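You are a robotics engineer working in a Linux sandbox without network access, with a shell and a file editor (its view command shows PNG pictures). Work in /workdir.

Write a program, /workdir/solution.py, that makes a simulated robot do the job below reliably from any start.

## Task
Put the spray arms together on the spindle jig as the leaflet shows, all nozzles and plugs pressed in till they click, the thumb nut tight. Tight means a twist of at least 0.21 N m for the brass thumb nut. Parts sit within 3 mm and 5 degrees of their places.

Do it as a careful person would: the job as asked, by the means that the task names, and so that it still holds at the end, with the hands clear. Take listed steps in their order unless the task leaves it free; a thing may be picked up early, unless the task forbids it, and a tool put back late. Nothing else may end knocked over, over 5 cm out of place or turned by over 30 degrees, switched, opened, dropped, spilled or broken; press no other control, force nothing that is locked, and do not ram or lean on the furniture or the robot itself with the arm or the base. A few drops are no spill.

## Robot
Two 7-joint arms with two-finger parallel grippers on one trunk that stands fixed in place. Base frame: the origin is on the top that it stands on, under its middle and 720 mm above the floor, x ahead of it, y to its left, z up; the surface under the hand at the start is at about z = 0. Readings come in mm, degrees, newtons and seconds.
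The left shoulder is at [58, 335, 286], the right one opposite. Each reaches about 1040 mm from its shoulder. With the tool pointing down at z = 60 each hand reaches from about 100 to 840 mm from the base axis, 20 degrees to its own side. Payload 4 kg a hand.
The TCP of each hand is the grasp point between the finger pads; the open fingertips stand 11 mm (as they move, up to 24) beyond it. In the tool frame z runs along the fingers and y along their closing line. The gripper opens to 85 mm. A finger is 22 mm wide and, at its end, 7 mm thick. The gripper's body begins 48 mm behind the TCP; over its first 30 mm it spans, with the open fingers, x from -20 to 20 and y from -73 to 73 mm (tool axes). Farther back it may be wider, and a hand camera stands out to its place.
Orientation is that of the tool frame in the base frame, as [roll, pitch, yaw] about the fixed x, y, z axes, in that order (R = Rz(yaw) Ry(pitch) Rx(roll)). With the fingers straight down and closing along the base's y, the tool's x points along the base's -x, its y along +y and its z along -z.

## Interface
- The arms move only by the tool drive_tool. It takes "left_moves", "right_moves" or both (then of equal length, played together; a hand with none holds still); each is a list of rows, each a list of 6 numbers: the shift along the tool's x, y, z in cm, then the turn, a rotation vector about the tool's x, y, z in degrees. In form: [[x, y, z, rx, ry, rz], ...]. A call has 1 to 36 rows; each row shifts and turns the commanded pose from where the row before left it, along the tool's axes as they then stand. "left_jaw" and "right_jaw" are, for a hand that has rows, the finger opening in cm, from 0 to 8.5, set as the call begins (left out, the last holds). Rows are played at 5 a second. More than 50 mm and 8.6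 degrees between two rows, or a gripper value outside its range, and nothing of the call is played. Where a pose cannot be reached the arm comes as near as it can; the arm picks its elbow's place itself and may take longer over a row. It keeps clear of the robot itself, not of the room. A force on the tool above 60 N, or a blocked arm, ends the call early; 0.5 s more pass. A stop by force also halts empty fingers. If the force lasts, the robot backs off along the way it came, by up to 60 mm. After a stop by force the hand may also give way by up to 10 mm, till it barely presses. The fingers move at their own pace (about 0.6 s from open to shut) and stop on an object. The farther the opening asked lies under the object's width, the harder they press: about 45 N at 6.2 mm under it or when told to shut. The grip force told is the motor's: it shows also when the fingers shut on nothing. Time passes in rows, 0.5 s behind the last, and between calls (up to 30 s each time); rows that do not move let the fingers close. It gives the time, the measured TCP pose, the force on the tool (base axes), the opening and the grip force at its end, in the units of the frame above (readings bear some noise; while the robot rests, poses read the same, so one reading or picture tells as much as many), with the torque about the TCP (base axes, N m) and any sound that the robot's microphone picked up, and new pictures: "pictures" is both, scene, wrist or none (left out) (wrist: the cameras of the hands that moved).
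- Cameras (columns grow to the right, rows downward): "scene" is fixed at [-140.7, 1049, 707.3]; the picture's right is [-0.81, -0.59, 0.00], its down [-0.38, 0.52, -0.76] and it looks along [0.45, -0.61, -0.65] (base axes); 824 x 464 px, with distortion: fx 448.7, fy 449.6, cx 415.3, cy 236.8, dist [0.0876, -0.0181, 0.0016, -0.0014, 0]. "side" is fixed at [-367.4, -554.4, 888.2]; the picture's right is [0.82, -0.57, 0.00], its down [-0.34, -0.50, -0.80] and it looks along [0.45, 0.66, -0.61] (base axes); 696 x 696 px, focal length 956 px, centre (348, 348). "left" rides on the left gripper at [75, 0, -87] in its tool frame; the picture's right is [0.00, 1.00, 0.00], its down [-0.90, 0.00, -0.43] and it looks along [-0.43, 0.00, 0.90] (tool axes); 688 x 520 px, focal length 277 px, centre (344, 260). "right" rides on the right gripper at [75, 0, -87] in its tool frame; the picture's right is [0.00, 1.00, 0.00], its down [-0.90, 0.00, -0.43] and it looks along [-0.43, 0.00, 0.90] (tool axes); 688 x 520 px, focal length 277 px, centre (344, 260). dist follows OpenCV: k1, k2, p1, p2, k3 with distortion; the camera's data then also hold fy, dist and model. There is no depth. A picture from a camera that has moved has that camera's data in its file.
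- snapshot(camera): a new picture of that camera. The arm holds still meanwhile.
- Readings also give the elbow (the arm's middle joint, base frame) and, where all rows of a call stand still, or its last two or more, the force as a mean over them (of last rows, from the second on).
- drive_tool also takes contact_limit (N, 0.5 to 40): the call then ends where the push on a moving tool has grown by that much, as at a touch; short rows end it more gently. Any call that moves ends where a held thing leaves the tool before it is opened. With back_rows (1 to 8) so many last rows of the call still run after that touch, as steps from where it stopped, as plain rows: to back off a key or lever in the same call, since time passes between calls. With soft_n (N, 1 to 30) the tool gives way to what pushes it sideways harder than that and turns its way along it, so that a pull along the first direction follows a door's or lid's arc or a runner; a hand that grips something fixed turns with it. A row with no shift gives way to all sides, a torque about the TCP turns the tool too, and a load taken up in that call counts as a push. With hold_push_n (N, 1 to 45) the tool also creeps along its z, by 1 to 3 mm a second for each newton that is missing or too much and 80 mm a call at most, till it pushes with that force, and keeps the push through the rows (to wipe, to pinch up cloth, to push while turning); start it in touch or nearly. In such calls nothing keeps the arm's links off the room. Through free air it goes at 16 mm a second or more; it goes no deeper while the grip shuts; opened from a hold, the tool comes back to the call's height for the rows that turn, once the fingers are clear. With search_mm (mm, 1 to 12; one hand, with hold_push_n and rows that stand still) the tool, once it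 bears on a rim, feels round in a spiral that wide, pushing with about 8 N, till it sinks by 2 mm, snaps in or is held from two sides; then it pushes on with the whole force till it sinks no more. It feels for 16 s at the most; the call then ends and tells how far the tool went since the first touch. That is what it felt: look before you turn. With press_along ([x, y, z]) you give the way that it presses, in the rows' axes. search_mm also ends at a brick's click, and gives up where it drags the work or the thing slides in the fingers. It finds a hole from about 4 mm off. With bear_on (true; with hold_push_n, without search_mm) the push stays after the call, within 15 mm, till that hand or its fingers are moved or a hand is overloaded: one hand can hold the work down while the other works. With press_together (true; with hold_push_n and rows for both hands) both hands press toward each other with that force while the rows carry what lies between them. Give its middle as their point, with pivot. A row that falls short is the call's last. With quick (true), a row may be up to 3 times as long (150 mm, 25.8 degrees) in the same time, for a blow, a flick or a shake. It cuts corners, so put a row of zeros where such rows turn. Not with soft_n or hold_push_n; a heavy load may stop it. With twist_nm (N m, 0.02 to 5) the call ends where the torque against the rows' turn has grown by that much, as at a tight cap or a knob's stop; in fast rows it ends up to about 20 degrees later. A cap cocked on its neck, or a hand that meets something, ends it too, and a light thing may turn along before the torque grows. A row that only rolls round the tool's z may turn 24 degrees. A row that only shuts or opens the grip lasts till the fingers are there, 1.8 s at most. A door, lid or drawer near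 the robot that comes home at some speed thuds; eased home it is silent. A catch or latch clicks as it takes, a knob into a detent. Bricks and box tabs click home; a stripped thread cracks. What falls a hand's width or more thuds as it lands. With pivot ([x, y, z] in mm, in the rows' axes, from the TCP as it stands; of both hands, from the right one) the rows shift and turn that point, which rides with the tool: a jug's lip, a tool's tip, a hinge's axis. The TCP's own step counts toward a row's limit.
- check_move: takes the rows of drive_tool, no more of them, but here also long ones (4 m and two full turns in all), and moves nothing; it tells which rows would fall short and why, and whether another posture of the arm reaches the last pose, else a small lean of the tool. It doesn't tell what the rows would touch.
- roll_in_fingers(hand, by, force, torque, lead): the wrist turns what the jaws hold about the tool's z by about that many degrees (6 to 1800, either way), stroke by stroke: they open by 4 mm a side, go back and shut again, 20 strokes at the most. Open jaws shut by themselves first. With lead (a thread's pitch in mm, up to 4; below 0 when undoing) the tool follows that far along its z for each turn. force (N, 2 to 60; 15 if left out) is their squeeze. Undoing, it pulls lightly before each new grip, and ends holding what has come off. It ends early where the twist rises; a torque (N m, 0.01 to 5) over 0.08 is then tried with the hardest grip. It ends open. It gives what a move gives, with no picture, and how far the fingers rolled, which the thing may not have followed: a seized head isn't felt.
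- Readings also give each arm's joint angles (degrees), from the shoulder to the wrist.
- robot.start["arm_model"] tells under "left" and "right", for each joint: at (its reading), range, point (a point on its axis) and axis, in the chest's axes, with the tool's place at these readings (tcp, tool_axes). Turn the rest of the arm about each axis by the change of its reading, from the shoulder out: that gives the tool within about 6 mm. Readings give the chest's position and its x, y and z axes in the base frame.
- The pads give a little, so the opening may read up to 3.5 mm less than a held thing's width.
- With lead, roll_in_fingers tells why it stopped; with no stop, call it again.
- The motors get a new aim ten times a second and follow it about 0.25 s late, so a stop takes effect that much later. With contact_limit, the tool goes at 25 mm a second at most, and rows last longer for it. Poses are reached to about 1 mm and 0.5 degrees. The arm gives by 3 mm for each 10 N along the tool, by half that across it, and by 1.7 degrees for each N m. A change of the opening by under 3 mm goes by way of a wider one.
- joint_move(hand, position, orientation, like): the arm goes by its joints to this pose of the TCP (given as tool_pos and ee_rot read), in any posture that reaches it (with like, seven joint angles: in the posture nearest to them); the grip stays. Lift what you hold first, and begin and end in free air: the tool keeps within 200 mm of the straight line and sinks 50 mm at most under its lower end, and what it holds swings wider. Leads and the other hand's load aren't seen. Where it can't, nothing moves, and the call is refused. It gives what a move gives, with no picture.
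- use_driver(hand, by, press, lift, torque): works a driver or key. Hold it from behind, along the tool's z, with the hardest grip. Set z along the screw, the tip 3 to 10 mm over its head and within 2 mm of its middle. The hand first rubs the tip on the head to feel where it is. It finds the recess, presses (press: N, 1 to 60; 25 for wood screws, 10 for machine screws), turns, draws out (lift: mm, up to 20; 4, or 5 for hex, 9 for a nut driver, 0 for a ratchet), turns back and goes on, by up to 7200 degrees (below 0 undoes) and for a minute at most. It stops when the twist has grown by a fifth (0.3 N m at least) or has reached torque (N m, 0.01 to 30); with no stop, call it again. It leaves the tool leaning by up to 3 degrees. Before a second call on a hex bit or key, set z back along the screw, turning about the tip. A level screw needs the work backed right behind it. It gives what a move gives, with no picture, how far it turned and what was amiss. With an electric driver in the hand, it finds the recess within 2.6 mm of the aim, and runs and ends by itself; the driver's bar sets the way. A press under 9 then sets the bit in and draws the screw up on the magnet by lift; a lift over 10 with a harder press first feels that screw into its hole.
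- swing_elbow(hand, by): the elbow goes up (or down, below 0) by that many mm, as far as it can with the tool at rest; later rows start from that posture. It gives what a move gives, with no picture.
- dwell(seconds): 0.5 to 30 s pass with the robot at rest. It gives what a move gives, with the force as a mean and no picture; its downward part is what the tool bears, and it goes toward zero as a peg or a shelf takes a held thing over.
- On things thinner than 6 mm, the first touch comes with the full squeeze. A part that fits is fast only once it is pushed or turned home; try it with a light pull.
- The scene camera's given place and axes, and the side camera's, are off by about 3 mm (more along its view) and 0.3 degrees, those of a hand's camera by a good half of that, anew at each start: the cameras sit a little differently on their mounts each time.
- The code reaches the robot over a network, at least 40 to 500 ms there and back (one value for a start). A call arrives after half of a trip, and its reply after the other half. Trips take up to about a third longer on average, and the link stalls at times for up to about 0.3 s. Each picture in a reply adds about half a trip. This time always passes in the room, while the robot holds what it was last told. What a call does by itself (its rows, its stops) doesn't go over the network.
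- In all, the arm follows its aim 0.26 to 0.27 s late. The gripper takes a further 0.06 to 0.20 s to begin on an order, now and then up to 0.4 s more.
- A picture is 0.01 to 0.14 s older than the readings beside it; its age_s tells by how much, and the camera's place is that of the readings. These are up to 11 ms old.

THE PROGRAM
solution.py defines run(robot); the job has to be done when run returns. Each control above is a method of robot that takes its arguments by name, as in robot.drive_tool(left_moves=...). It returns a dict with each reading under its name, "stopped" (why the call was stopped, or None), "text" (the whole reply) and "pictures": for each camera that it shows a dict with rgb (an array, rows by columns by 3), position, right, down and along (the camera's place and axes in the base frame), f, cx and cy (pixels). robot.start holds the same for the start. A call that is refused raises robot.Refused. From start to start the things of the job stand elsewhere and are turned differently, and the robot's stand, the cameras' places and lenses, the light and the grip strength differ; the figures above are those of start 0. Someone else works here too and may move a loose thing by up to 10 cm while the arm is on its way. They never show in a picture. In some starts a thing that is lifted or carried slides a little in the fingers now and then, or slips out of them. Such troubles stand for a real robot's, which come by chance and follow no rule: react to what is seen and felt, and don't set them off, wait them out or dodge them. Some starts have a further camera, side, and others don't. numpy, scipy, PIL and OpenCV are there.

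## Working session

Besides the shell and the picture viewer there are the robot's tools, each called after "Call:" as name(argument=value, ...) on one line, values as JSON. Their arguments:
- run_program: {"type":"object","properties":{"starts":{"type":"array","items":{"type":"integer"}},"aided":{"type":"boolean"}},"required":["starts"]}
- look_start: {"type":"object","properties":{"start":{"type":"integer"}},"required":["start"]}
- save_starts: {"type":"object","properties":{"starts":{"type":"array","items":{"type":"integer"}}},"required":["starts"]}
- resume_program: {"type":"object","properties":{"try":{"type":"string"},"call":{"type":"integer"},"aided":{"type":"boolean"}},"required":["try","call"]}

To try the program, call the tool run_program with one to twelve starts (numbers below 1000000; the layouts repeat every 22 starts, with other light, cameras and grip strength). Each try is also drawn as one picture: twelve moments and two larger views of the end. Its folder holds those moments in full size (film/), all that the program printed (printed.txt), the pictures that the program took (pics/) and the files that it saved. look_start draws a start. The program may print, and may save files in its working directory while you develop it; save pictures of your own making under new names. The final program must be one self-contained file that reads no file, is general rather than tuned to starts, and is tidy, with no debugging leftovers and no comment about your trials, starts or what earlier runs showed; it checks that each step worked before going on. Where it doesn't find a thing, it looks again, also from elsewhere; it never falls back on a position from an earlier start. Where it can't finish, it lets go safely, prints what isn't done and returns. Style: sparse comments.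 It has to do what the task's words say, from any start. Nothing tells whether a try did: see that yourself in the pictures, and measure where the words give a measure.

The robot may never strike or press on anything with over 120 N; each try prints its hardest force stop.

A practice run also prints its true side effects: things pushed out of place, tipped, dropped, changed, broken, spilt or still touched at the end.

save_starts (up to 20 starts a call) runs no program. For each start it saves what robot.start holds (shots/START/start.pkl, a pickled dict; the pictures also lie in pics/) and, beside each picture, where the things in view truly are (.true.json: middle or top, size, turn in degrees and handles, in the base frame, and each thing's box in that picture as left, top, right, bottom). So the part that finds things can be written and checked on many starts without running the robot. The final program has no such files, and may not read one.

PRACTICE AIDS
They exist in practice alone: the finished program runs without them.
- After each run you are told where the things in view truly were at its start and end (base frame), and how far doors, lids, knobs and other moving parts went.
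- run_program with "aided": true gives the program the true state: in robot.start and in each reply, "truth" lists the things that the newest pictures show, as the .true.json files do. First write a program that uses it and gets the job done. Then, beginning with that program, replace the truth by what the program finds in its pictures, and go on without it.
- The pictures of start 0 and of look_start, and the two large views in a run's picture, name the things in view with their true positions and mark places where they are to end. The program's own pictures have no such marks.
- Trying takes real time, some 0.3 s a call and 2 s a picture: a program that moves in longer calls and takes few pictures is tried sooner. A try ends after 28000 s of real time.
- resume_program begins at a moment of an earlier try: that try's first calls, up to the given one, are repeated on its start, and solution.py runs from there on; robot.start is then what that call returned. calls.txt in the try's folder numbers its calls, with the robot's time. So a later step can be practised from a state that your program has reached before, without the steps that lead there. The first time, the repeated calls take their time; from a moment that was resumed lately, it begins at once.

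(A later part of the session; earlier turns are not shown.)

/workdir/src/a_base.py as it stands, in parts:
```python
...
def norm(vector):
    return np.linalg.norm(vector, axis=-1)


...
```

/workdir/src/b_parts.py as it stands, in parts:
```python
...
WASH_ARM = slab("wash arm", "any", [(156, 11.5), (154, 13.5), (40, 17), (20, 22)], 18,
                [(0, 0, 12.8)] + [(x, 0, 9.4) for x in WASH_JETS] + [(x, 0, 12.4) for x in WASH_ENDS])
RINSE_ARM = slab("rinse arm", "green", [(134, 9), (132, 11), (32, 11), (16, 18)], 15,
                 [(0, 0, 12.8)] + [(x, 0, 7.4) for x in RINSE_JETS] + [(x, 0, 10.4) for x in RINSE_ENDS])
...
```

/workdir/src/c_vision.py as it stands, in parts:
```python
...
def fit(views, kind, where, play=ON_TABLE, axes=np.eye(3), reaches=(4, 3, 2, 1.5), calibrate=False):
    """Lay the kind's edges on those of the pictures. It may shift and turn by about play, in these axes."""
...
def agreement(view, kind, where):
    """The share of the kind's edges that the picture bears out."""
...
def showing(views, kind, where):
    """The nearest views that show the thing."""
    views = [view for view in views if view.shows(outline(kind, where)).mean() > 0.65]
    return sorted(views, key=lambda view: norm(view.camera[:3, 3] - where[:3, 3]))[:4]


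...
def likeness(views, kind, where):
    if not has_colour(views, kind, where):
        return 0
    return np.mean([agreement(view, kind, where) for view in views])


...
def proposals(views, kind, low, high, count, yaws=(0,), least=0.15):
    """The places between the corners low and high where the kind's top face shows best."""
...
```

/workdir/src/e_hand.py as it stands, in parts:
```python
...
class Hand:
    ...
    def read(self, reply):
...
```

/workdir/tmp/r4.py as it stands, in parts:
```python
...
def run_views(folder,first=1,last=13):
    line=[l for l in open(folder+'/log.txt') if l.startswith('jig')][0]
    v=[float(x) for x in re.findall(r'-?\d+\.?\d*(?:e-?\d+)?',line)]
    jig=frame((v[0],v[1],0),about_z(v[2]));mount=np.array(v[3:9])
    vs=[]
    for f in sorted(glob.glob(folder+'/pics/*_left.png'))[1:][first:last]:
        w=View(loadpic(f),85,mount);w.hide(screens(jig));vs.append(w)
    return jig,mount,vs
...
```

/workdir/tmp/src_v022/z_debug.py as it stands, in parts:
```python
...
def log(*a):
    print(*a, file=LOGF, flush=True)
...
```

```bash
cd /workdir; sed -n 332,420p runs/025_start4/log.txt | grep -v "^found" | cut -c1-230
```

```text
   confirm wash arm [-1.05  0.4 ] [0.42 0.42]
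  410.5 drive moves=3 -> [ 313.9  464.5   47.2 -200.1    0.2] F [-0.8 -0.1  1.3] gap 47.2 J3 -11  
  look
   confirm wash arm [-1.2   0.66] [0.33 0.33]
  412.4 drive moves=4 limit=4 -> [ 312.3  466.2   31.2 -200.1   -0.1] F [-1.4  0.1  0.3] gap 47.2 J3 -10  
  413.5 drive moves=2 limit=4 -> [ 311.8  465.9   25.5 -200.1   -0.2] F [ 0.3  0.3 -0.2] gap 47.2 J3 -9  
  415.1 drive moves=2 t_jaw=2.45 -> [ 311.3  466.    25.6 -200.1    0. ] F [-1.1  0.4  1.5] gap 37.7 J3 -8  
   held [ 0.98 -0.28 -0.12]
  416.6 drive moves=4 -> [ 311.5  465.4   71.5 -200.1    0. ] F [-0.7  0.9 -1.2] gap 34.0 J3 -15  
put wash arm [345.15 269.98  32.  ] room 7.0 [345.2  316.96  57.6   89.94  -0.  ]
  419.4 drive moves=10 -> [ 354.7  322.   163.  -266.4    0.9] F [11.2  5.2 -3.5] gap 39.8 J3 -45  
  420.5 swing by=24.81601241799092 -> [ 354.2  321.9  162.4 -266.8    0.5] F [10.3  4.9 -3.2] gap 39.8 J3 -45  
   elbow off [-4. 68. -4.]
  421.4 drive moves=1 -> [ 346.   316.3  160.9 -269.8    0. ] F [12.1  4.5 -3.8] gap 41.4 J3 -46  
  look
   TRUTH wash arm [([363.0, 264.0, 126.0], 34)]
   load wash arm [2.44 1.02 1.44] perp 2.8 -2.6 [0.01 0.06]
  422.8 drive moves=2 -> [344.1 316.8 152.2  89.8  -0.6] F [11.2  4.5  0.9] gap 42.0 J3 -46  
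  428.5 drive moves=23 limit=5 -> [ 343.4  316.5   65.7 -268.8   -0.7] F [ 5.4  3.2 -1.7] gap 41.1 J3 -30 stopped in row 23 (left hand): touch 
  439.8 drive moves=4 ush_n=9 ch_mm=4 -> [ 360.6  320.1   55.5 -265.2   -2.5] F [ 4.1  0.  -2.1] gap 35.8 J3 -31 stopped in row 4 (left hand): it sank and bears again, or is held from two sides {'the left tool went since the first
  441.0 drive moves=1 limit=5 -> [ 366.   320.9   56.3 -266.4   -1.7] F [4.1 1.8 0.1] gap 34.7 J3 -29 stopped in row 1 (left hand): touch 
   seated [23.89  3.3   0.1 ] True
  443.2 drive moves=2 t_jaw=4.55 -> [ 367.1  321.1   57.  -265.6   -1.7] F [-0.3  0.4  0.4] gap 45.8 J3 -29  
  445.8 drive moves=9 -> [ 365.1  319.4  156.7 -267.4   -1.2] F [ 0.6  0.2 -0.8] gap 45.8 J3 -44  
  look
   TRUTH wash arm [([379.0, 257.0, 39.0], 14)]
   inspect wash arm [0.41 0.13 4.95] 0.07
plan wash nozzle [ 81.08 444.19  -0.  ] room 7.0 [  81.93  448.52   37.47 -101.2    30.  ] stance 1 
  451.4 drive moves=22 t_jaw=2.7 -> [  83.9  463.1   83.2 -100.9   30.3] F [0.4 0.  0.2] gap 27.2 J3 8  
  look
   confirm wash nozzle [-0.57  0.38] [0.69 0.69]
  453.2 drive moves=3 -> [  83.3  456.6   63.4 -103.6   30. ] F [ 0.8 -0.1  0.3] gap 27.2 J3 8  
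  look
   confirm wash nozzle [-0.15 -0.41] [0.68 0.7 ]
  455.4 drive moves=5 limit=4 -> [  81.7  450.1   42.  -100.2   30.1] F [ 0.3 -0.1  0.5] gap 27.2 J3 7  
  456.5 drive moves=2 limit=4 -> [ 81.2 448.5  38.3 -99.7  29.7] F [-0.2 -0.4 -0.8] gap 27.2 J3 7  
  457.8 drive moves=2 t_jaw=0.4 -> [ 81.1 448.4  38.2 -99.7  29.7] F [0.4 0.5 0. ] gap 15.4 J3 7  
   held [ 0.26 -0.08  0.66]
  459.4 drive moves=4 -> [  83.5  464.1   82.  -100.1   30.3] F [-0.4 -0.5 -0.3] gap 15.4 J3 9  
put wash nozzle [345.11 319.98  41.  ] room 7.0 [ 347.36  323.89   79.18 -119.94   30.  ]
  462.1 drive moves=4 -> [ 247.2  453.5   97.2 -111.5   30. ] F [-0.2 -0.9 -0.5] gap 4.3 J3 -2 stopped in row 4 (left hand): the held thing left the tool 
TROUBLE the wash nozzle slipped out of the fingers
  look
  465.1 drive moves=9 t_jaw=8.5 -> [ 353.4  454.3  213.  -180.    37. ] F [-0.1 -0.1 -0.1] gap 84.9 J3 -16  
  look
  468.2 drive moves=6 t_jaw=8.5 -> [ 276.8  480.2  193.1 -135.    24.9] F [ 0.8  0.  -0.2] gap 84.9 J3 -6  
  look
plan wash nozzle [274.5 509.    8. ] room 7.0 [ 268.27  495.52   27.64 -114.8    15.  ] stance 0 relay
  471.3 drive moves=3 t_jaw=2.7 -> [ 268.1  494.8   74.3 -114.7   15. ] F [ 0.5 -0.3 -0.3] gap 27.2 J3 -1  
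  look
   confirm wash nozzle [-0.47  0.15] [0.72 0.72]
  473.1 drive moves=3 -> [ 268.   495.7   52.2 -113.8   15. ] F [-0.3 -0.2 -0.8] gap 27.2 J3 -1  
  look
   confirm wash nozzle [-0.19 -0.24] [0.75 0.75]
  475.1 drive moves=4 limit=4 -> [ 266.3  494.1   32.6 -113.8   15.2] F [-0.2 -0.1 -0.5] gap 27.2 J3 -2  
  476.2 drive moves=2 limit=4 -> [ 268.3  495.6   27.3 -113.8   14.9] F [-0.7  1.  -0.4] gap 27.2 J3 -1  
  477.8 drive moves=2 t_jaw=0.4 -> [ 268.1  495.5   27.3 -113.8   15. ] F [-0.1 -0.3  0.7] gap 15.7 J3 -1  
   held [-0.35 -0.14 -0.26]
  479.3 drive moves=4 -> [ 267.1  495.1   73.4 -113.8   14.9] F [-1.1 -0.1  0.7] gap 15.7 J3 0  
put wash nozzle [365.37 489.96   8.  ] room 7.0 [ 353.05  497.77   27.3  -212.35   15.  ]
  480.4 drive moves=2 -> [ 280.6  497.1   73.1 -128.8   14.9] F [ 0.2  0.8 -0.6] gap 15.7 J3 -4  
FORCED DROP wash nozzle 0.32 [ 280.6  497.1   73.1 -128.8   14.9]
  482.5 drive moves=3 t_jaw=2.0 -> [ 299.3  499.8   72.5 -151.5   14.8] F [0.2 0.2 0. ] gap 20.4 J3 -7  
  483.9 drive moves=2 t_jaw=0.4 -> [ 299.3  499.8   72.5 -151.5   14.8] F [0.3 0.9 0.5] gap 5.0 J3 -7  
TROUBLE the wash nozzle slipped out of the fingers
  look
   TRUTH wash nozzle [([217.0, 429.0, 8.0], 90)]
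  488.6 drive moves=14 t_jaw=8.5 -> [225.7 573.5 212.7 -45.   36.7] F [-0.2  0.3 -0.6] gap 85.0 J3 14  
  look
  490.9 drive moves=6 t_jaw=8.5 -> [298.5 540.2 194.5 -90.1  25. ] F [0.4 0.2 0.9] gap 85.0 J3 3  
  look
plan wash nozzle [209.1  418.85   8.  ] room 7.0 [ 226.03  438.57   27.02 -130.64   40.  ] stance 0 relay
  493.9 drive moves=6 t_jaw=2.7 -> [ 225.1  438.    72.7 -130.6   40. ] F [1.  0.6 0.5] gap 27.6 J3 -6  
  look
   beside wash nozzle [-0.21  0.73] [0.81 0.81]
   confirm wash nozzle [-0.52  1.07] [0.84 0.84]
  495.4 drive moves=2 -> [ 226.6  438.6   52.1 -133.9   40.2] F [-0.6 -0.5  0.2] gap 27.6 J3 -6  
  look
   beside wash nozzle [-0.76  0.12] [0.72 0.72]
   confirm wash nozzle [-0.17 -0.02] [0.89 0.89]
  497.5 drive moves=5 limit=4 -> [ 228.   438.    31.9 -134.2   39.9] F [-0.2  0.   0.4] gap 27.6 J3 -5  
  498.6 drive moves=2 limit=4 -> [ 225.5  438.6   27.  -134.2   40. ] F [ 0.2  0.1 -0.9] gap 27.6 J3 -5  
  500.2 drive moves=2 t_jaw=0.4 -> [ 225.6  438.5   26.9 -134.2   39.9] F [ 0.4 -0.2  0.2] gap 15.4 J3 -5  
   held [ 0.38  0.64 -0.54]
  501.7 drive moves=4 -> [ 226.3  438.2   72.2 -134.1   39.9] F [-0.1 -0.1  0.6] gap 15.4 J3 -6  
put wash nozzle [505.55 669.82   0.  ] room 7.0 [ 487.83  676.27   25.36 -200.    -50.  ]
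  505.5 drive moves=15 -> [ 488.   678.8   69.4 -199.9  -50. ] F [ 0.5 -0.8  0.9] gap 15.4 J3 -65  
```

```bash
cd /workdir/tmp; python d25.py; cd ..
```

```text
_start1 wash arm [([345.0, 271.0, 41.0], 0)] 13
_start1 rinse arm [([351.0, 132.0, 57.0], 0)] 13
start12 wash arm [([391.0, 449.0, 30.0], 154)] 13
start13 wash arm [([375.0, 325.0, 39.0], 22)] 13
start16 wash arm [([367.0, 452.0, 20.0], 0)] 13
start17 wash arm [([352.0, 556.0, 9.0], 0)] 3
start17 rinse arm [([365.0, 175.0, 8.0], 0)] 3
start21 wash arm [([341.0, 385.0, 20.0], 180)] 13
_start3 wash arm [([284.0, 543.0, 9.0], 0)] 3
_start3 rinse arm [([384.0, 186.0, 8.0], 0)] 3
_start4 wash arm [([356.0, 442.0, 16.0], 20)] 3
_start4 rinse arm [([363.0, 210.0, 33.0], 8)] 13
_start5 wash arm [([389.0, 435.0, 18.0], 14)] 13
_start7 wash arm [([369.0, 341.0, 41.0], 22)] 13
_start8 wash arm [([302.0, 508.0, 9.0], 0)] 3
_start9 wash arm [([323.0, 458.0, 9.0], 180)] 3
```

```bash
cd /workdir; for d in runs/025_*; do echo "== $d: drops $(grep -c 'FORCED DROP' $d/log.txt)"; grep -E "^(TROUBLE|GAVE)" $d/log.txt | grep -v "slipped" | sed 's/TROUBLE //' | uniq -c | awk '{$1=$1};1' | tr '\n' ';' | cut -c1-700; echo; done; grep -h "^found wash arm" runs/022_*/log.txt | awk '{print $(NF-1)}' | sort | tr '\n' ' '; echo; grep -h "^found rinse arm" runs/022_*/log.txt | awk '{print $(NF-1)}' | sort | tr '\n' ' '; echo; grep -hE "(load|inspect) (wash|rinse) arm" runs/022_*/log.txt | sort | cut -c1-110 | awk 'NR%2==0'
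```

```text
== runs/025_start1: drops 10
1 the wash arm was not where it had been seen;1 the wash nozzle was not where it had been seen;1 the large end plug was not where it had been seen;1 the large end plug could not be gripped;1 the wash nozzle was not where it had been seen;1 the spacer sleeve was not where it had been seen;1 the large end plug was not where it had been seen;1 GAVE UP large end plug the large end plug was not where it had been seen;9 the rinse arm was not found;1 GAVE UP rinse arm the rinse arm was not found;

== runs/025_start12: drops 2
9 the wash arm was not found;1 GAVE UP wash arm the wash arm was not found;

== runs/025_start13: drops 2
9 the wash arm was not found;1 GAVE UP wash arm the wash arm was not found;

== runs/025_start16: drops 2
9 the wash arm was not found;1 GAVE UP wash arm the wash arm was not found;

== runs/025_start17: drops 15
10 there is no room to handle the large end plug;1 GAVE UP large end plug there is no room to handle the large end plug;1 the wash nozzle was not where it had been seen;1 the small end plug was not where it had been seen;1 the rinse nozzle was not where it had been seen;

== runs/025_start21: drops 2
9 the wash arm was not found;1 GAVE UP wash arm the wash arm was not found;

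== runs/025_start3: drops 16
1 the wash nozzle was not where it had been seen;1 the large end plug was not where it had been seen;1 the large end plug could not be gripped;10 there is no room to handle the small end plug;1 GAVE UP small end plug there is no room to handle the small end plug;1 the wash nozzle was not where it had been seen;

== runs/025_start4: drops 7
3 the wash arm could not be gripped;1 the wash arm was not where it had been seen;1 the wash arm could not be gripped;4 the wash nozzle does not sit in its place;1 GAVE UP wash nozzle the wash nozzle does not sit in its place;2 the large end plug does not sit in its place;5 there is no room to handle the large end plug;1 GAVE UP large end plug there is no room to handle the large end plug;1 the rinse arm could not be gripped;8 the rinse arm was not found;1 GAVE UP rinse arm the rinse arm was not found;

== runs/025_start5: drops 3
1 the large end plug was not where it had been seen;1 the wash arm was not where it had been seen;8 the wash arm was not found;1 GAVE UP wash arm the wash arm was not found;

== runs/025_start7: drops 2
9 the wash arm was not found;1 GAVE UP wash arm the wash arm was not found;

== runs/025_start8: drops 2
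1 the wash arm was not where it had been seen;7 the wash arm was not found;1 GAVE UP wash arm the wash arm was not found;

== runs/025_start9: drops 2
8 the wash arm was not found;1 GAVE UP wash arm the wash arm was not found;

0.6 0.69 0.71 0.72 0.74 0.78 0.79 0.83 0.86 0.87 0.88 
0.59 0.68 0.74 0.74 0.74 0.75 0.79 0.79 0.79 0.8 0.82 0.84 0.86 
   inspect rinse arm [ 0.42 -0.42 -0.67] 0.82
   inspect rinse arm [ 0.64 -0.28 -0.69] 0.81
   inspect rinse arm [-0.29  0.11 -0.49] 0.82
   inspect rinse arm [-0.49  0.29 -0.46] 0.74
   inspect rinse arm [0.08 0.39 0.13] 0.64
   inspect wash arm [ 0.44 -0.33  0.34] 0.64
   inspect wash arm [ 0.7   0.25 -0.37] 0.66
   inspect wash arm [-0.25 -0.03  0.19] 0.73
   inspect wash arm [0.39 0.18 0.26] 0.7
   inspect wash arm [0.48 0.04 0.44] 0.68
   load rinse arm [ 0.24 -0.63  0.81] perp 0.7 0.0 [0.3  0.66]
   load rinse arm [-0.02 -0.4   0.58] perp 0.3 0.1 [0.47 0.88]
   load rinse arm [-0.28  0.74 -0.79] perp -0.7 -1.3 [0.25 0.64]
   load rinse arm [-0.56 -0.11  0.22] perp -0.3 -0.3 [0.54 0.72]
   load rinse arm [-0.85  0.14  0.27] perp -0.5 -0.2 [0.49 0.77]
   load wash arm [ 0.59 -0.43 -0.1 ] perp 0.4 -0.2 [0.31 0.68]
   load wash arm [-0.17  0.25 -0.09] perp -0.2 -0.3 [0.47 0.85]
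   load wash arm [-0.27  0.17  1.12] perp 0.4 -0.7 [0.15 0.22]
   load wash arm [0.17 0.91 0.04] perp 0.2 -0.1 [0.25 0.76]
   load wash arm [0.53 0.5  1.06] perp 1.0 -0.2 [0.17 0.81]
   load wash arm [0.91 0.44 0.45] perp 1.0 0.5 [0.27 0.78]
```

```bash
cd /workdir; awk '/^plan large end plug/ && !f {f=1} f{print} /GAVE UP large/{exit}' runs/025_start1/log.txt | grep -E "FORCED|TROUBLE|^plan|^put|seated|inspect|^found|spare|TRUTH|confirm|beside" | cut -c1-170 | head -70; cat tmp/p5.py
```

```text
plan large end plug [144.3  263.27  -0.  ] room 7.0 [ 147.94  256.56   36.47 -241.53   40.  ] stance 1 
   beside small end plug [-1.04  0.09] [0.57 0.57]
   confirm large end plug [-0.67  0.62] [0.   0.64 0.24 0.  ]
found large end plug [144.1 263.2  -0. ] 0.74 1
found wash nozzle [340.7 334.6  50. ] 0.48 1
   spare wash nozzle [362.8 303.1  58. ] 0.41 0
TROUBLE the large end plug was not where it had been seen
plan large end plug [144.06 263.19  -0.  ] room 7.0 [ 144.47  255.56   36.47 -266.96   40.  ] stance 1 
   beside small end plug [-0.48  0.38] [0.54 0.54]
   confirm large end plug [-0.18  0.8 ] [0.61 0.65 0.17 0.63]
   beside small end plug [-0.54  0.56] [0.51 0.51]
   confirm large end plug [0.22 0.03] [0.63 0.63 0.17 0.66]
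put large end plug [344.36 409.79  41.  ] room 7.0 [ 350.35  404.83   77.5  -219.68   40.  ]
FORCED DROP large end plug 0.34 [ 157.8   241.1   120.4  -260.53   39.9 ]
TROUBLE the large end plug slipped out of the fingers
   TRUTH large end plug [([223.0, 70.0, 11.0], 90)]
plan large end plug [326.73 686.02  -0.  ] room 7.0 [326.73 686.02  35.02 -56.75  -0.  ] stance 1 
   TRUTH large end plug [([223.0, 70.0, 11.0], 90), ([327.0, 686.0, 12.0], 0)]
   confirm large end plug [-0.48  0.41] [0.74 0.74 0.18 0.71]
   confirm large end plug [0.18 0.05] [0.68 0.68 0.18 0.66]
found large end plug [327.  686.5  -0. ] 0.81 1
   spare large end plug [433.1 829.2   0. ] 0.29 1
TROUBLE the large end plug could not be gripped
plan large end plug [327.   686.52  -0.  ] room 7.0 [327.   686.52  35.02  -0.55  -0.  ] stance 1 
   beside wash nozzle [-0.35  0.46] [0.56 0.56]
   confirm large end plug [-0.24 -0.18] [0.77 0.77 0.17 0.77]
   confirm large end plug [-0.43  0.31] [0.68 0.73 0.16 0.68]
put large end plug [344.36 409.79  41.  ] room 7.0 [345.18 409.5   75.8  -19.68   0.  ]
FORCED DROP large end plug 0.72 [364.6 565.7  91.7  -6.    0. ]
TROUBLE the large end plug slipped out of the fingers
   TRUTH large end plug [([223.0, 70.0, 11.0], 90), ([360.0, 479.0, 12.0], 180)]
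found large end plug [360.1 478.5  24. ] 0.71 -1
plan large end plug [360.07 478.53  24.  ] room 7.0 [ 372.35  484.24   28.31 -155.03   30.  ] stance -1 relay
   beside wash nozzle [1.33 0.37] [0.45 0.56]
   confirm large end plug [-1.01 -0.46] [0.66 0.66 0.16 0.63]
   spare wash nozzle [315.8 443.6   8. ] 0.39 0
TROUBLE the wash nozzle was not where it had been seen
plan large end plug [359.07 478.07  24.  ] room 7.0 [358.71 491.61  28.31 -88.5   30.  ] stance -1 relay
   confirm large end plug [ 0.85 -0.35] [0.65 0.65 0.2  0.65]
   confirm large end plug [-0.21  0.21] [0.64 0.64 0.22 0.61]
put large end plug [605.31 549.63  10.5 ] room 7.0 [ 601.59  552.55   23.08 -218.06  -60.  ]
   TRUTH large end plug [([223.0, 70.0, 11.0], 90), ([615.0, 541.0, 56.0], 90)]
plan large end plug [605.31 549.63  10.5 ] room 7.0 [617.05 540.44  28.55 -38.06  15.  ] stance 0 relay
   TRUTH large end plug [([223.0, 70.0, 11.0], 90), ([613.0, 541.0, 11.0], 90)]
   confirm large end plug [-2.42 -1.69] [0.66 0.66 0.2  0.65]
   confirm large end plug [ 0.22 -0.41] [0.65 0.65 0.16 0.64]
put large end plug [565.33 589.65  10.5 ] room 7.0 [ 552.78  597.74   29.52 -212.81   15.  ]
FORCED DROP large end plug 1.0 [ 561.1   590.2    73.6  -189.83   15.  ]
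TROUBLE the large end plug slipped out of the fingers
   TRUTH large end plug [([223.0, 70.0, 11.0], 90), ([471.0, 613.0, 11.0], 90)]
found large end plug [482.9 608.9  10.5] 0.67 0
plan large end plug [482.94 608.86  10.5 ] room 7.0 [458.25 616.58  27.97 -17.36  40.  ] stance 0 relay
   beside spacer sleeve [-1.01  0.51] [0.6  0.67 0.54 0.29]
   confirm large end plug [0.45 0.14] [0.68 0.68 0.12 0.68]
   beside spacer sleeve [ 1.34 -1.1 ] [0.7  0.8  0.76 0.24]
   confirm large end plug [ 0.42 -0.08] [0.68 0.68 0.12 0.74]
found spacer sleeve [453.1 569.3  -0. ] 0.81 1
found wash nozzle [317.3 420.2   8. ] 0.58 0
   spare wash nozzle [310.7 681.9   0. ] 0.44 1
TROUBLE the spacer sleeve was not where it had been seen
plan large end plug [483.81 608.92  10.5 ] room 7.0 [ 467.96  613.49   26.52 -196.05    0.  ] stance 0 relay
   confirm large end plug [-1.8   0.69] [0.4  0.63 0.21 0.41]
   beside spacer sleeve [-1.11  0.11] [0.72 0.72 0.72 0.  ]
found large end plug [483.3 609.7  10.5] 0.61 0
   spare large end plug [624.8 779.9   0. ] 0.4 1
   spare large end plug [590.3 771.4   0. ] 0.29 1
TROUBLE the large end plug was not where it had been seen
plan large end plug [483.27 609.73  10.5 ] room 7.0 [467.13 613.15  26.52 -11.95  -0.  ] stance 0 relay
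   beside spacer sleeve [-0.07  0.12] [0.76 0.76 0.74 0.5 ]
   confirm large end plug [-0.41  0.8 ] [0.75 0.75 0.17 0.75]
from p1 import *
def why(s,xy,mounted):
    jig,ts=L[s];j,b=job(jig,[Thing(K[n,l],w) for n,l,w in ts])
    t=min(b.loose,key=lambda t:norm(t.middle[:2]-xy))
    for kind in STEPS[:STEPS.index(t.kind)][:mounted]:
        for _ in range(SET[kind]):
            b.mounted.append(Thing(kind,j.seats(kind)[0]))
        b.loose=[x for x in b.loose if x.kind is not kind]
    blocks=b.blocks(t);res=[]
    for h,load in upright_holds(t.kind):
        poses=poses_for(load,t.where);room=ease(poses,load,backed,HOVER,blocks)
        res+=[(r,p,load) for r,p in zip(room,poses)]
    for r,p,load in sorted(res,key=first)[::-1][:5]:
        balls=hand_balls(load.width+OPENING);out=[]
        for h in (0,15,30,45):
            q=backed(p,h);pts=q[:3]+balls[:,:3]@tool_axes(*q[3:]).T
            bl=[x for x in blocks if block_top(x)>11]
            ds=np.array([distances(pts,[x])-balls[:,3] for x in bl]);f,k=np.unravel_index(ds.argmin(),ds.shape)
            out.append((ds.min(),h,bl[f][:4],balls[k]))
        print(round(r,1),p,min(out,key=first))
why(7,(107,382),9);print();why(16,(139,355),9);print();why(16,(139,355),4);print();why(13,(138,345),9)
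```

```bash
cd /workdir; grep -n -B18 "large end plug could not be gripped" runs/025_start1/log.txt | cut -c1-200 | head -24;  grep -n -B16 "large end plug could not be gripped" runs/025_start3/log.txt | cut -c1-200 | head -12; cat tmp/p1.py
```

```text
448-   TRUTH large end plug [([223.0, 70.0, 11.0], 90), ([327.0, 686.0, 12.0], 0)]
449-   confirm large end plug [-0.48  0.41] [0.74 0.74 0.18 0.71]
450-  488.8 drive moves=3 -> [328.3 687.3  61.1 -53.8  -0.1] F [ 0.3 -0.2  0.4] gap 32.3 J3 12  
451-  look
452-   confirm large end plug [0.18 0.05] [0.68 0.68 0.18 0.66]
453-  490.7 drive moves=5 limit=4 -> [325.9 685.7  39.9 -51.7   0.2] F [ 0.3 -0.3 -0.3] gap 32.3 J3 12  
454-  491.9 drive moves=2 limit=4 -> [326.9 687.1  38.9 -51.7  -0. ] F [ 0.8 -0.7  0.5] gap 32.3 J3 12 stopped in row 2 (left hand): touch 
455-  492.8 drive moves=2 t_jaw=3.2 -> [326.9 687.1  38.9 -51.7  -0. ] F [-0.9 -0.2  0. ] gap 32.3 J3 12  
456-  493.9 drive moves=2 -> [326.6 686.4  80.2 -52.2   0. ] F [ 0.1 -0.8 -0.1] gap 32.3 J3 14  
457-  look
458-  495.4 drive moves=4 t_jaw=8.5 -> [355.7 654.9 232.9 -45.    0. ] F [ 0.4 -0.1 -0.6] gap 85.1 J3 20  
459-  look
460-  497.8 drive moves=4 t_jaw=8.5 -> [412.6 598.9 154.4 -44.8 -24.8] F [0.  0.9 1.3] gap 85.1 J3 24  
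461-  look
462-found large end plug [327.  686.5  -0. ] 0.81 1
463-  500.8 drive moves=4 t_jaw=8.5 -> [466.9 650.2 211.5 -15.  -24.9] F [ 0.3  0.1 -0.4] gap 85.1 J3 29  
464-  look
465-   spare large end plug [433.1 829.2   0. ] 0.29 1
466:TROUBLE the large end plug could not be gripped
558-   beside wash nozzle [-0.04  0.38] [0.75 0.75]
559-   confirm large end plug [0.24 0.9 ] [0.34 0.34 0.13 0.34]
560-  626.2 drive moves=5 limit=4 -> [537.2 715.7  39.9 -80.4  -0.2] F [0.2 0.3 0.1] gap 31.4 J3 15  
561-  627.3 drive moves=2 limit=4 -> [537.5 716.2  35.8 -80.4   0.3] F [-0.5  0.  -0.1] gap 31.4 J3 15  
562-  628.8 drive moves=2 t_jaw=0.9 -> [538.1 716.7  38.3 -80.4   0.2] F [0.4 1.2 3.8] gap 16.9 J3 15  
563-  630.2 drive moves=2 t_jaw=3.2 -> [537.1 716.   36.1 -80.4   0.2] F [-0.7  0.   0.8] gap 31.4 J3 15  
564-  631.3 drive moves=2 -> [537.2 715.3  80.5 -80.3  -0.2] F [-0.4  0.6  0. ] gap 31.4 J3 16  
565-  look
566-   TRUTH large end plug [([541.0, 710.0, 10.0], 90)]
567-  633.1 drive moves=4 t_jaw=8.5 -> [550.1 673.9 233.5 -74.6  -0.1] F [0.  0.8 0.2] gap 84.7 J3 19  
568-  look
569-  636.6 drive moves=12 t_jaw=8.5 -> [497.7 705.  193.1  14.9  25.1] F [0.6 0.  0.3] gap 84.7 J3 30  
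from vt import *
L=pickle.load(open('/workdir/tmp/layouts22.pkl','rb'))
K={(k.name,k.length):k for k in SET}
def job(jig,things):
    j=Job.__new__(Job);j.tried=[];j.hand=NoHand();j.hand.pose=np.array([400,50,270,-210,-12.]);b=j.bench=Bench(j.hand);b.jig=jig;b.loose=things
    return j,b
def dry(jig,things,paths=True):
    j,b=job(jig,things)
    out=[]
    for kind in STEPS:
        for _ in range(SET[kind]):
          for rep in range(3):
            ts=[t for t in b.loose if t.kind is kind]
            if not ts:
                b.mounted.append(Thing(kind,j.seats(kind)[0]));break
            LOG.clear()
            try: thing,load,pose,places=j.plan(ts)
            except Trouble as e:
                out.append(f'!!{kind.name} {ts[0].middle.round()}');b.loose.remove(ts[0]);b.mounted.append(Thing(kind,j.seats(kind)[0]));break
            room=LOG[-1][4];note=' RELAY'*bool(places)
            if paths and find_path('left',j.hand.pose,backed(pose,HOVER),hand_balls(load.width+OPENING),b.blocks()) is None: note+=' NOPATH1'
            j.hand.pose=backed(pose,HOVER);b.loose.remove(thing)
            r2,p2,seat=j.easiest(load,places or j.seats(kind));lift=lift_over(kind,seat)
            if paths and find_path('left',j.hand.pose,raised(p2,lift),np.r_[hand_balls(load.width),thing_balls(load)],b.blocks()) is None: note+=' NOPATH2'
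            j.hand.pose=raised(p2,max(lift,35))
            if room<5 or note: out.append(f'{kind.name.replace(" ","")[:7]}{thing.middle[:2].round()} t{pose[4]:.0f} r{room:.1f}{note}')
            if places: b.loose.append(Thing(kind,seat))
            else: b.mounted.append(Thing(kind,seat));break
    return out
if __name__=='__main__':
  for s in sorted(L)[int(sys.argv[1])::2]:
    jig,ts=L[s]
    t0=time.time();o=dry(jig,[Thing(K[n,l],w) for n,l,w in ts]);print(s,round(time.time()-t0),'; '.join(o),flush=True)
```

```bash
cd /workdir/tmp; cat > d26.py <<'E'
import re,glob,numpy as np
for f in sorted(glob.glob('/workdir/runs/025_*/log.txt')):
    L=open(f).read().split('\n');cur=None
    for l in L:
        if l.startswith('FORCED DROP'):
            if cur: print(cur,'not found')
            m=re.match(r'FORCED DROP ([a-z ]+) [\d.]+ \[(.*)\]',l);cur=(f[18:25],m[1],np.array(m[2].split(),float)[:3].round())
            if 'arm' in m[1]: cur=None
        elif cur and (m:=re.match(r'(found|plan) '+cur[1]+r' \[(.*?)\](.*)',l)):
            p=np.array(m[2].split(),float);st=m[3].split()
            print(cur[0],cur[1][:11],cur[2],'->',p.round(),'d',round(np.linalg.norm(p[:2]-cur[2][:2])),m[1],st[-1] if m[1]=='found' else st[st.index('stance')+1]);cur=None
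E
python d26.py | awk '{$1=$1};1'
```

```text
start1/ bearing bus [480. 606. 85.] -> [486. 599. 0.] d 9 found 1
start1/ wash nozzle [224. 408. 88.] -> [243. 433. 8.] d 31 found 0
start1/ wash nozzle [214. 695. 84.] -> [350. 334. 50.] d 385 found 1
start1/ wash nozzle [363. 492. 109.] -> [319. 420. 8.] d 84 found 0
start1/ large end p [158. 241. 120.] -> [327. 686. -0.] d 476 plan 1
start1/ large end p [365. 566. 92.] -> [360. 478. 24.] d 88 found -1
start1/ large end p [561. 590. 74.] -> [483. 609. 10.] d 80 found 0
('start1/', 'spacer sleeve', array([347., 269., 169.])) not found
('start12', 'bearing bush', array([348., 376., 162.])) not found
start13 bearing bus [413. 364. 145.] -> [391. 342. 10.] d 31 found 1
start16 bearing bus [396. 525. 122.] -> [391. 494. 10.] d 32 found 1
start17 bearing bus [426. 509. 139.] -> [422. 497. 10.] d 13 found 1
start17 wash nozzle [293. 468. 150.] -> [234. 802. -0.] d 339 plan 1
start17 wash nozzle [376. 356. 181.] -> [371. 382. 34.] d 26 found -1
start17 large end p [346. 230. 102.] -> [508. 316. 10.] d 184 found 0
start17 spacer slee [343. 368. 173.] -> [350. 255. 50.] d 113 found 1
start17 rinse nozzl [209. 271. 104.] -> [158. 259. 7.] d 53 found 0
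start17 rinse nozzl [209. 231. 72.] -> [202. 225. 7.] d 9 found 0
start17 rinse nozzl [245. 250. 132.] -> [154. 118. 0.] d 160 plan 1
start17 small end p [191. 294. 125.] -> [122. 241. 9.] d 87 found 0
start17 small end p [182. 203. 71.] -> [242. 142. 9.] d 85 found 0
start17 small end p [346. 165. 73.] -> [348. 196. 9.] d 31 found 0
('start17', 'thrust ring', array([346., 372., 157.])) not found
('start21', 'bearing bush', array([300., 314., 158.])) not found
('start3/', 'bearing bush', array([347., 374., 160.])) not found
start3/ wash nozzle [381. 345. 186.] -> [451. 176. 8.] d 183 found 0
start3/ wash nozzle [438. 610. 86.] -> [426. 536. 8.] d 75 found 0
start3/ wash nozzle [497. 597. 86.] -> [496. 473. 8.] d 124 found 0
start3/ large end p [407. 463. 126.] -> [372. 837. -0.] d 375 plan 1
start3/ large end p [514. 687. 107.] -> [525. 702. 10.] d 19 found 0
start3/ spacer slee [430. 480. 130.] -> [427. 479. 10.] d 3 found 1
start3/ rinse nozzl [211. 238. 118.] -> [207. 234. 7.] d 6 found 0
start3/ small end p [171. 394. 150.] -> [150. 345. 23.] d 53 found -1
start3/ small end p [509. 49. 86.] -> [525. 29. 9.] d 26 found 0
start3/ small end p [570. 24. 71.] -> [573. -43. 9.] d 67 found 0
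start3/ small end p [493. 33. 72.] -> [508. 39. 9.] d 16 found 0
start3/ thrust ring [210. 120. 100.] -> [238. 152. -0.] d 42 found 1
start3/ thumb nut [256. 225. 141.] -> [276. 244. 10.] d 27 found 1
start4/ bearing bus [426. 447. 107.] -> [421. 453. 0.] d 8 found 1
start4/ wash nozzle [281. 497. 73.] -> [209. 419. 8.] d 106 found 0
start4/ wash nozzle [350. 170. 106.] -> [289. 159. 18.] d 62 found 0
start4/ large end p [199. 667. 89.] -> [223. 718. 10.] d 56 found 0
start4/ spacer slee [398. 472. 140.] -> [395. 438. -0.] d 34 found 1
start5/ bearing bus [466. 407. 168.] -> [486. 407. 0.] d 20 found 1
('start5/', 'bearing bush', array([348., 264., 161.])) not found
start7/ bearing bus [493. 517. 131.] -> [467. 495. -0.] d 34 found 1
('start8/', 'bearing bush', array([299., 328., 160.])) not found
('start9/', 'bearing bush', array([300., 274., 163.])) not found
```

```bash
cd /workdir/tmp; cat r4.py | head -20; for k in wash rinse; do for f in ../runs/02[0-5]_*/log.txt; do grep -m1 "^found $k arm" $f | awk '{printf "%s ", $(NF-1)}'; done | tr ' ' '\n' | sort | tr '\n' ' '; echo; done; ls ../runs/ | tr '\n' ' '; ls ../runs/020_start6/pics | wc -l; df -h /workdir | tail -1
```

```text
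from vt import *
import re
L={s%22:v for s,v in pickle.load(open('layouts.pkl','rb')).items()}
def run_views(folder,first=1,last=13):
    line=[l for l in open(folder+'/log.txt') if l.startswith('jig')][0]
    v=[float(x) for x in re.findall(r'-?\d+\.?\d*(?:e-?\d+)?',line)]
    jig=frame((v[0],v[1],0),about_z(v[2]));mount=np.array(v[3:9])
    vs=[]
    for f in sorted(glob.glob(folder+'/pics/*_left.png'))[1:][first:last]:
        w=View(loadpic(f),85,mount);w.hide(screens(jig));vs.append(w)
    return jig,mount,vs
if __name__=='__main__':
  for s in (0,1,2,3,4,5,6,7,9,11):
    jig,mount,vs=run_views(f'/workdir/runs/020_start{s}')
    b=Bench(NoHand());b.jig=jig;LOG.clear();t0=time.time()
    b.recognise(vs,*placed(jig,TABLE_CORNERS)[:,:2])
    print(s,round(time.time()-t0),'missing',[k.name for k in b.missing()],flush=True)
    L[s]=(jig,[(x.kind.name,x.kind.length,x.where) for x in b.loose])
  pickle.dump(L,open('layouts22.pkl','wb'))
0.6 0.61 0.61 0.69 0.69 0.71 0.71 0.72 0.72 0.74 0.74 0.75 0.75 0.75 0.75 0.75 0.75 0.76 0.77 0.77 0.78 0.78 0.79 0.81 0.81 0.82 0.83 0.84 0.85 0.86 0.87 0.88 0.88 0.91 0.98 
0.59 0.68 0.69 0.72 0.72 0.73 0.74 0.74 0.74 0.75 0.75 0.75 0.76 0.76 0.76 0.78 0.78 0.79 0.8 0.82 0.82 0.82 0.83 0.84 0.84 0.84 0.84 0.86 0.86 0.87 0.87 0.87 0.88 0.91 0.92 
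003_start0 004_start0 005_start0 006_start0 007_start0 007_start1 007_start11 007_start12 007_start2 007_start21 007_start3 007_start4 007_start5 007_start6 007_start7 007_start9 008_start0 009_start0 010_start0 011_start0 012_start0 013_start0 014_start7 015_start0 016_start0 017_start30 017_start32 017_start34 017_start35 017_start36 017_start37 017_start38 017_start39 017_start40 017_start41 017_start42 017_start43 018_start30 018_start34 018_start35 019_start34 020_start0 020_start1 020_start11 020_start2 020_start21 020_start3 020_start34 020_start4 020_start5 020_start6 020_start7 020_start9 021_start4 022_start0 022_start10 022_start14 022_start15 022_start16 022_start17 022_start18 022_start19 022_start2 022_start20 022_start4 022_start7 023_start4 024_start4 025_start1 025_start12 025_start13 025_start16 025_start17 025_start21 025_start3 025_start4 025_start5 025_start7 025_start8 025_start9 0
/dev/vda        252G  3.1G   79G   4% /ls: cannot access '../runs/020_start6/pics': No such file or directory
```

```bash
cd /workdir/tmp; cat > t7.py <<'E'
from r4 import *
from dataclasses import replace
for folder in sorted(glob.glob('/workdir/runs/02[25]_*'))[int(sys.argv[1])::2]:
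    try: jig,mount,vs=run_views(folder)
    except Exception as e: print(folder,e);continue
    out=[]
    for kind in (WASH_ARM,RINSE_ARM):
        m=re.search(r'found %s \[(.*?)\]'%kind.name,open(folder+'/log.txt').read())
        if not m: continue
        c=np.array(m[1].split(),float)[:2]
        best=max([(lambda near,w:(likeness(near,kind,w),w,near))(showing(vs,kind,w),fit(showing(vs,kind,w),kind,w)) for w in proposals(vs,kind,c-20,c+20,2,range(0,180,3))],key=first)
        out.append((round(best[0],2),np.array([agreement(v,replace(kind,lines=kind.lines[2:]),best[1]) for v in best[2]])))
    print(folder[-11:],*[f'{a} {b}' for a,b in out],flush=True)
E
python t7.py 0 > t7_0.txt & python t7.py 1 > t7_1.txt; wait; cat t7_0.txt t7_1.txt
```

```text
/022_start0 0.83 [0.9  0.92 0.97 0.92] 0.83 [0.92 0.86 0.84]
022_start14 0.71 [0.86 0.65 0.73 0.66] 0.75 [0.74 0.78 0.85 0.73]
022_start16 0.78 [0.85 0.69 0.7  0.94] 0.74 [0.79 0.77 0.85 0.76]
022_start18 0.6 [0.63 0.56 0.77 0.78] 0.59 [0.54 0.63 0.59 0.49]
/022_start2 0.87 [0.94 0.95 0.93 0.93] 0.82 [0.96 0.91 0.77 0.95]
/022_start4
/025_start1 0.75 [0.74 0.69 0.57 0.6 ] 0.7 [0.65 0.62 0.61 0.55]
025_start13 0.75 [0.82 0.66 0.64 0.64] 0.76 [0.6  0.58 0.69 0.65]
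025_start17 0.81 [0.96 0.83 0.92 0.95] 0.84 [0.84 0.96 0.87 0.95]
/025_start3 0.69 [0.68 0.8  0.89 0.72] 0.75 [0.75 0.81 0.65 0.67]
/025_start5 0.81 [0.86 0.84 0.73 0.73] 0.85 [0.8  0.77 0.77 0.76]
/025_start8 0.76 [0.72 0.86 0.81 0.75] 0.76 [0.75 0.77 0.85 0.79]
022_start10 0.79 [0.85 0.75 0.75 0.91] 0.8 [0.84 0.77 0.85 0.72]
022_start15 0.72 [0.69 0.86 0.81 0.75] 0.74 [0.84 0.74 0.76]
022_start17 0.86 [0.91] 0.86 [0.81 0.9  0.88 0.9 ]
022_start19 0.74 [0.76 0.75 0.7  0.66] 0.69 [0.66 0.73 0.61 0.75]
022_start20 0.69 [0.6  0.74 0.61 0.81] 0.74 [0.74 0.75 0.58 0.56]
/022_start7 0.88 [0.93 0.95 0.91 0.91] 0.83 [0.88 0.89 0.84 0.78]
025_start12 0.75 [0.66 0.75 0.64 0.59] 0.79 [0.75 0.67 0.61 0.78]
025_start16 0.76 [0.85 0.72 0.74 0.87] 0.82 [0.85 0.82 0.74 0.73]
025_start21 0.89 [0.91 0.97 0.96 0.96] 0.92 [0.95 0.96 0.98 0.98]
/025_start4 0.72 [0.75 0.81 0.76 0.65] 0.73 [0.62 0.63 0.71 0.63]
/025_start7 0.91 [0.83 0.94 0.92 0.89] 0.83 [0.83 0.86 0.82 0.73]
/025_start9 0.71 [0.88 0.82 0.94 0.54] 0.85 [0.74 0.91 0.92 0.95]
```

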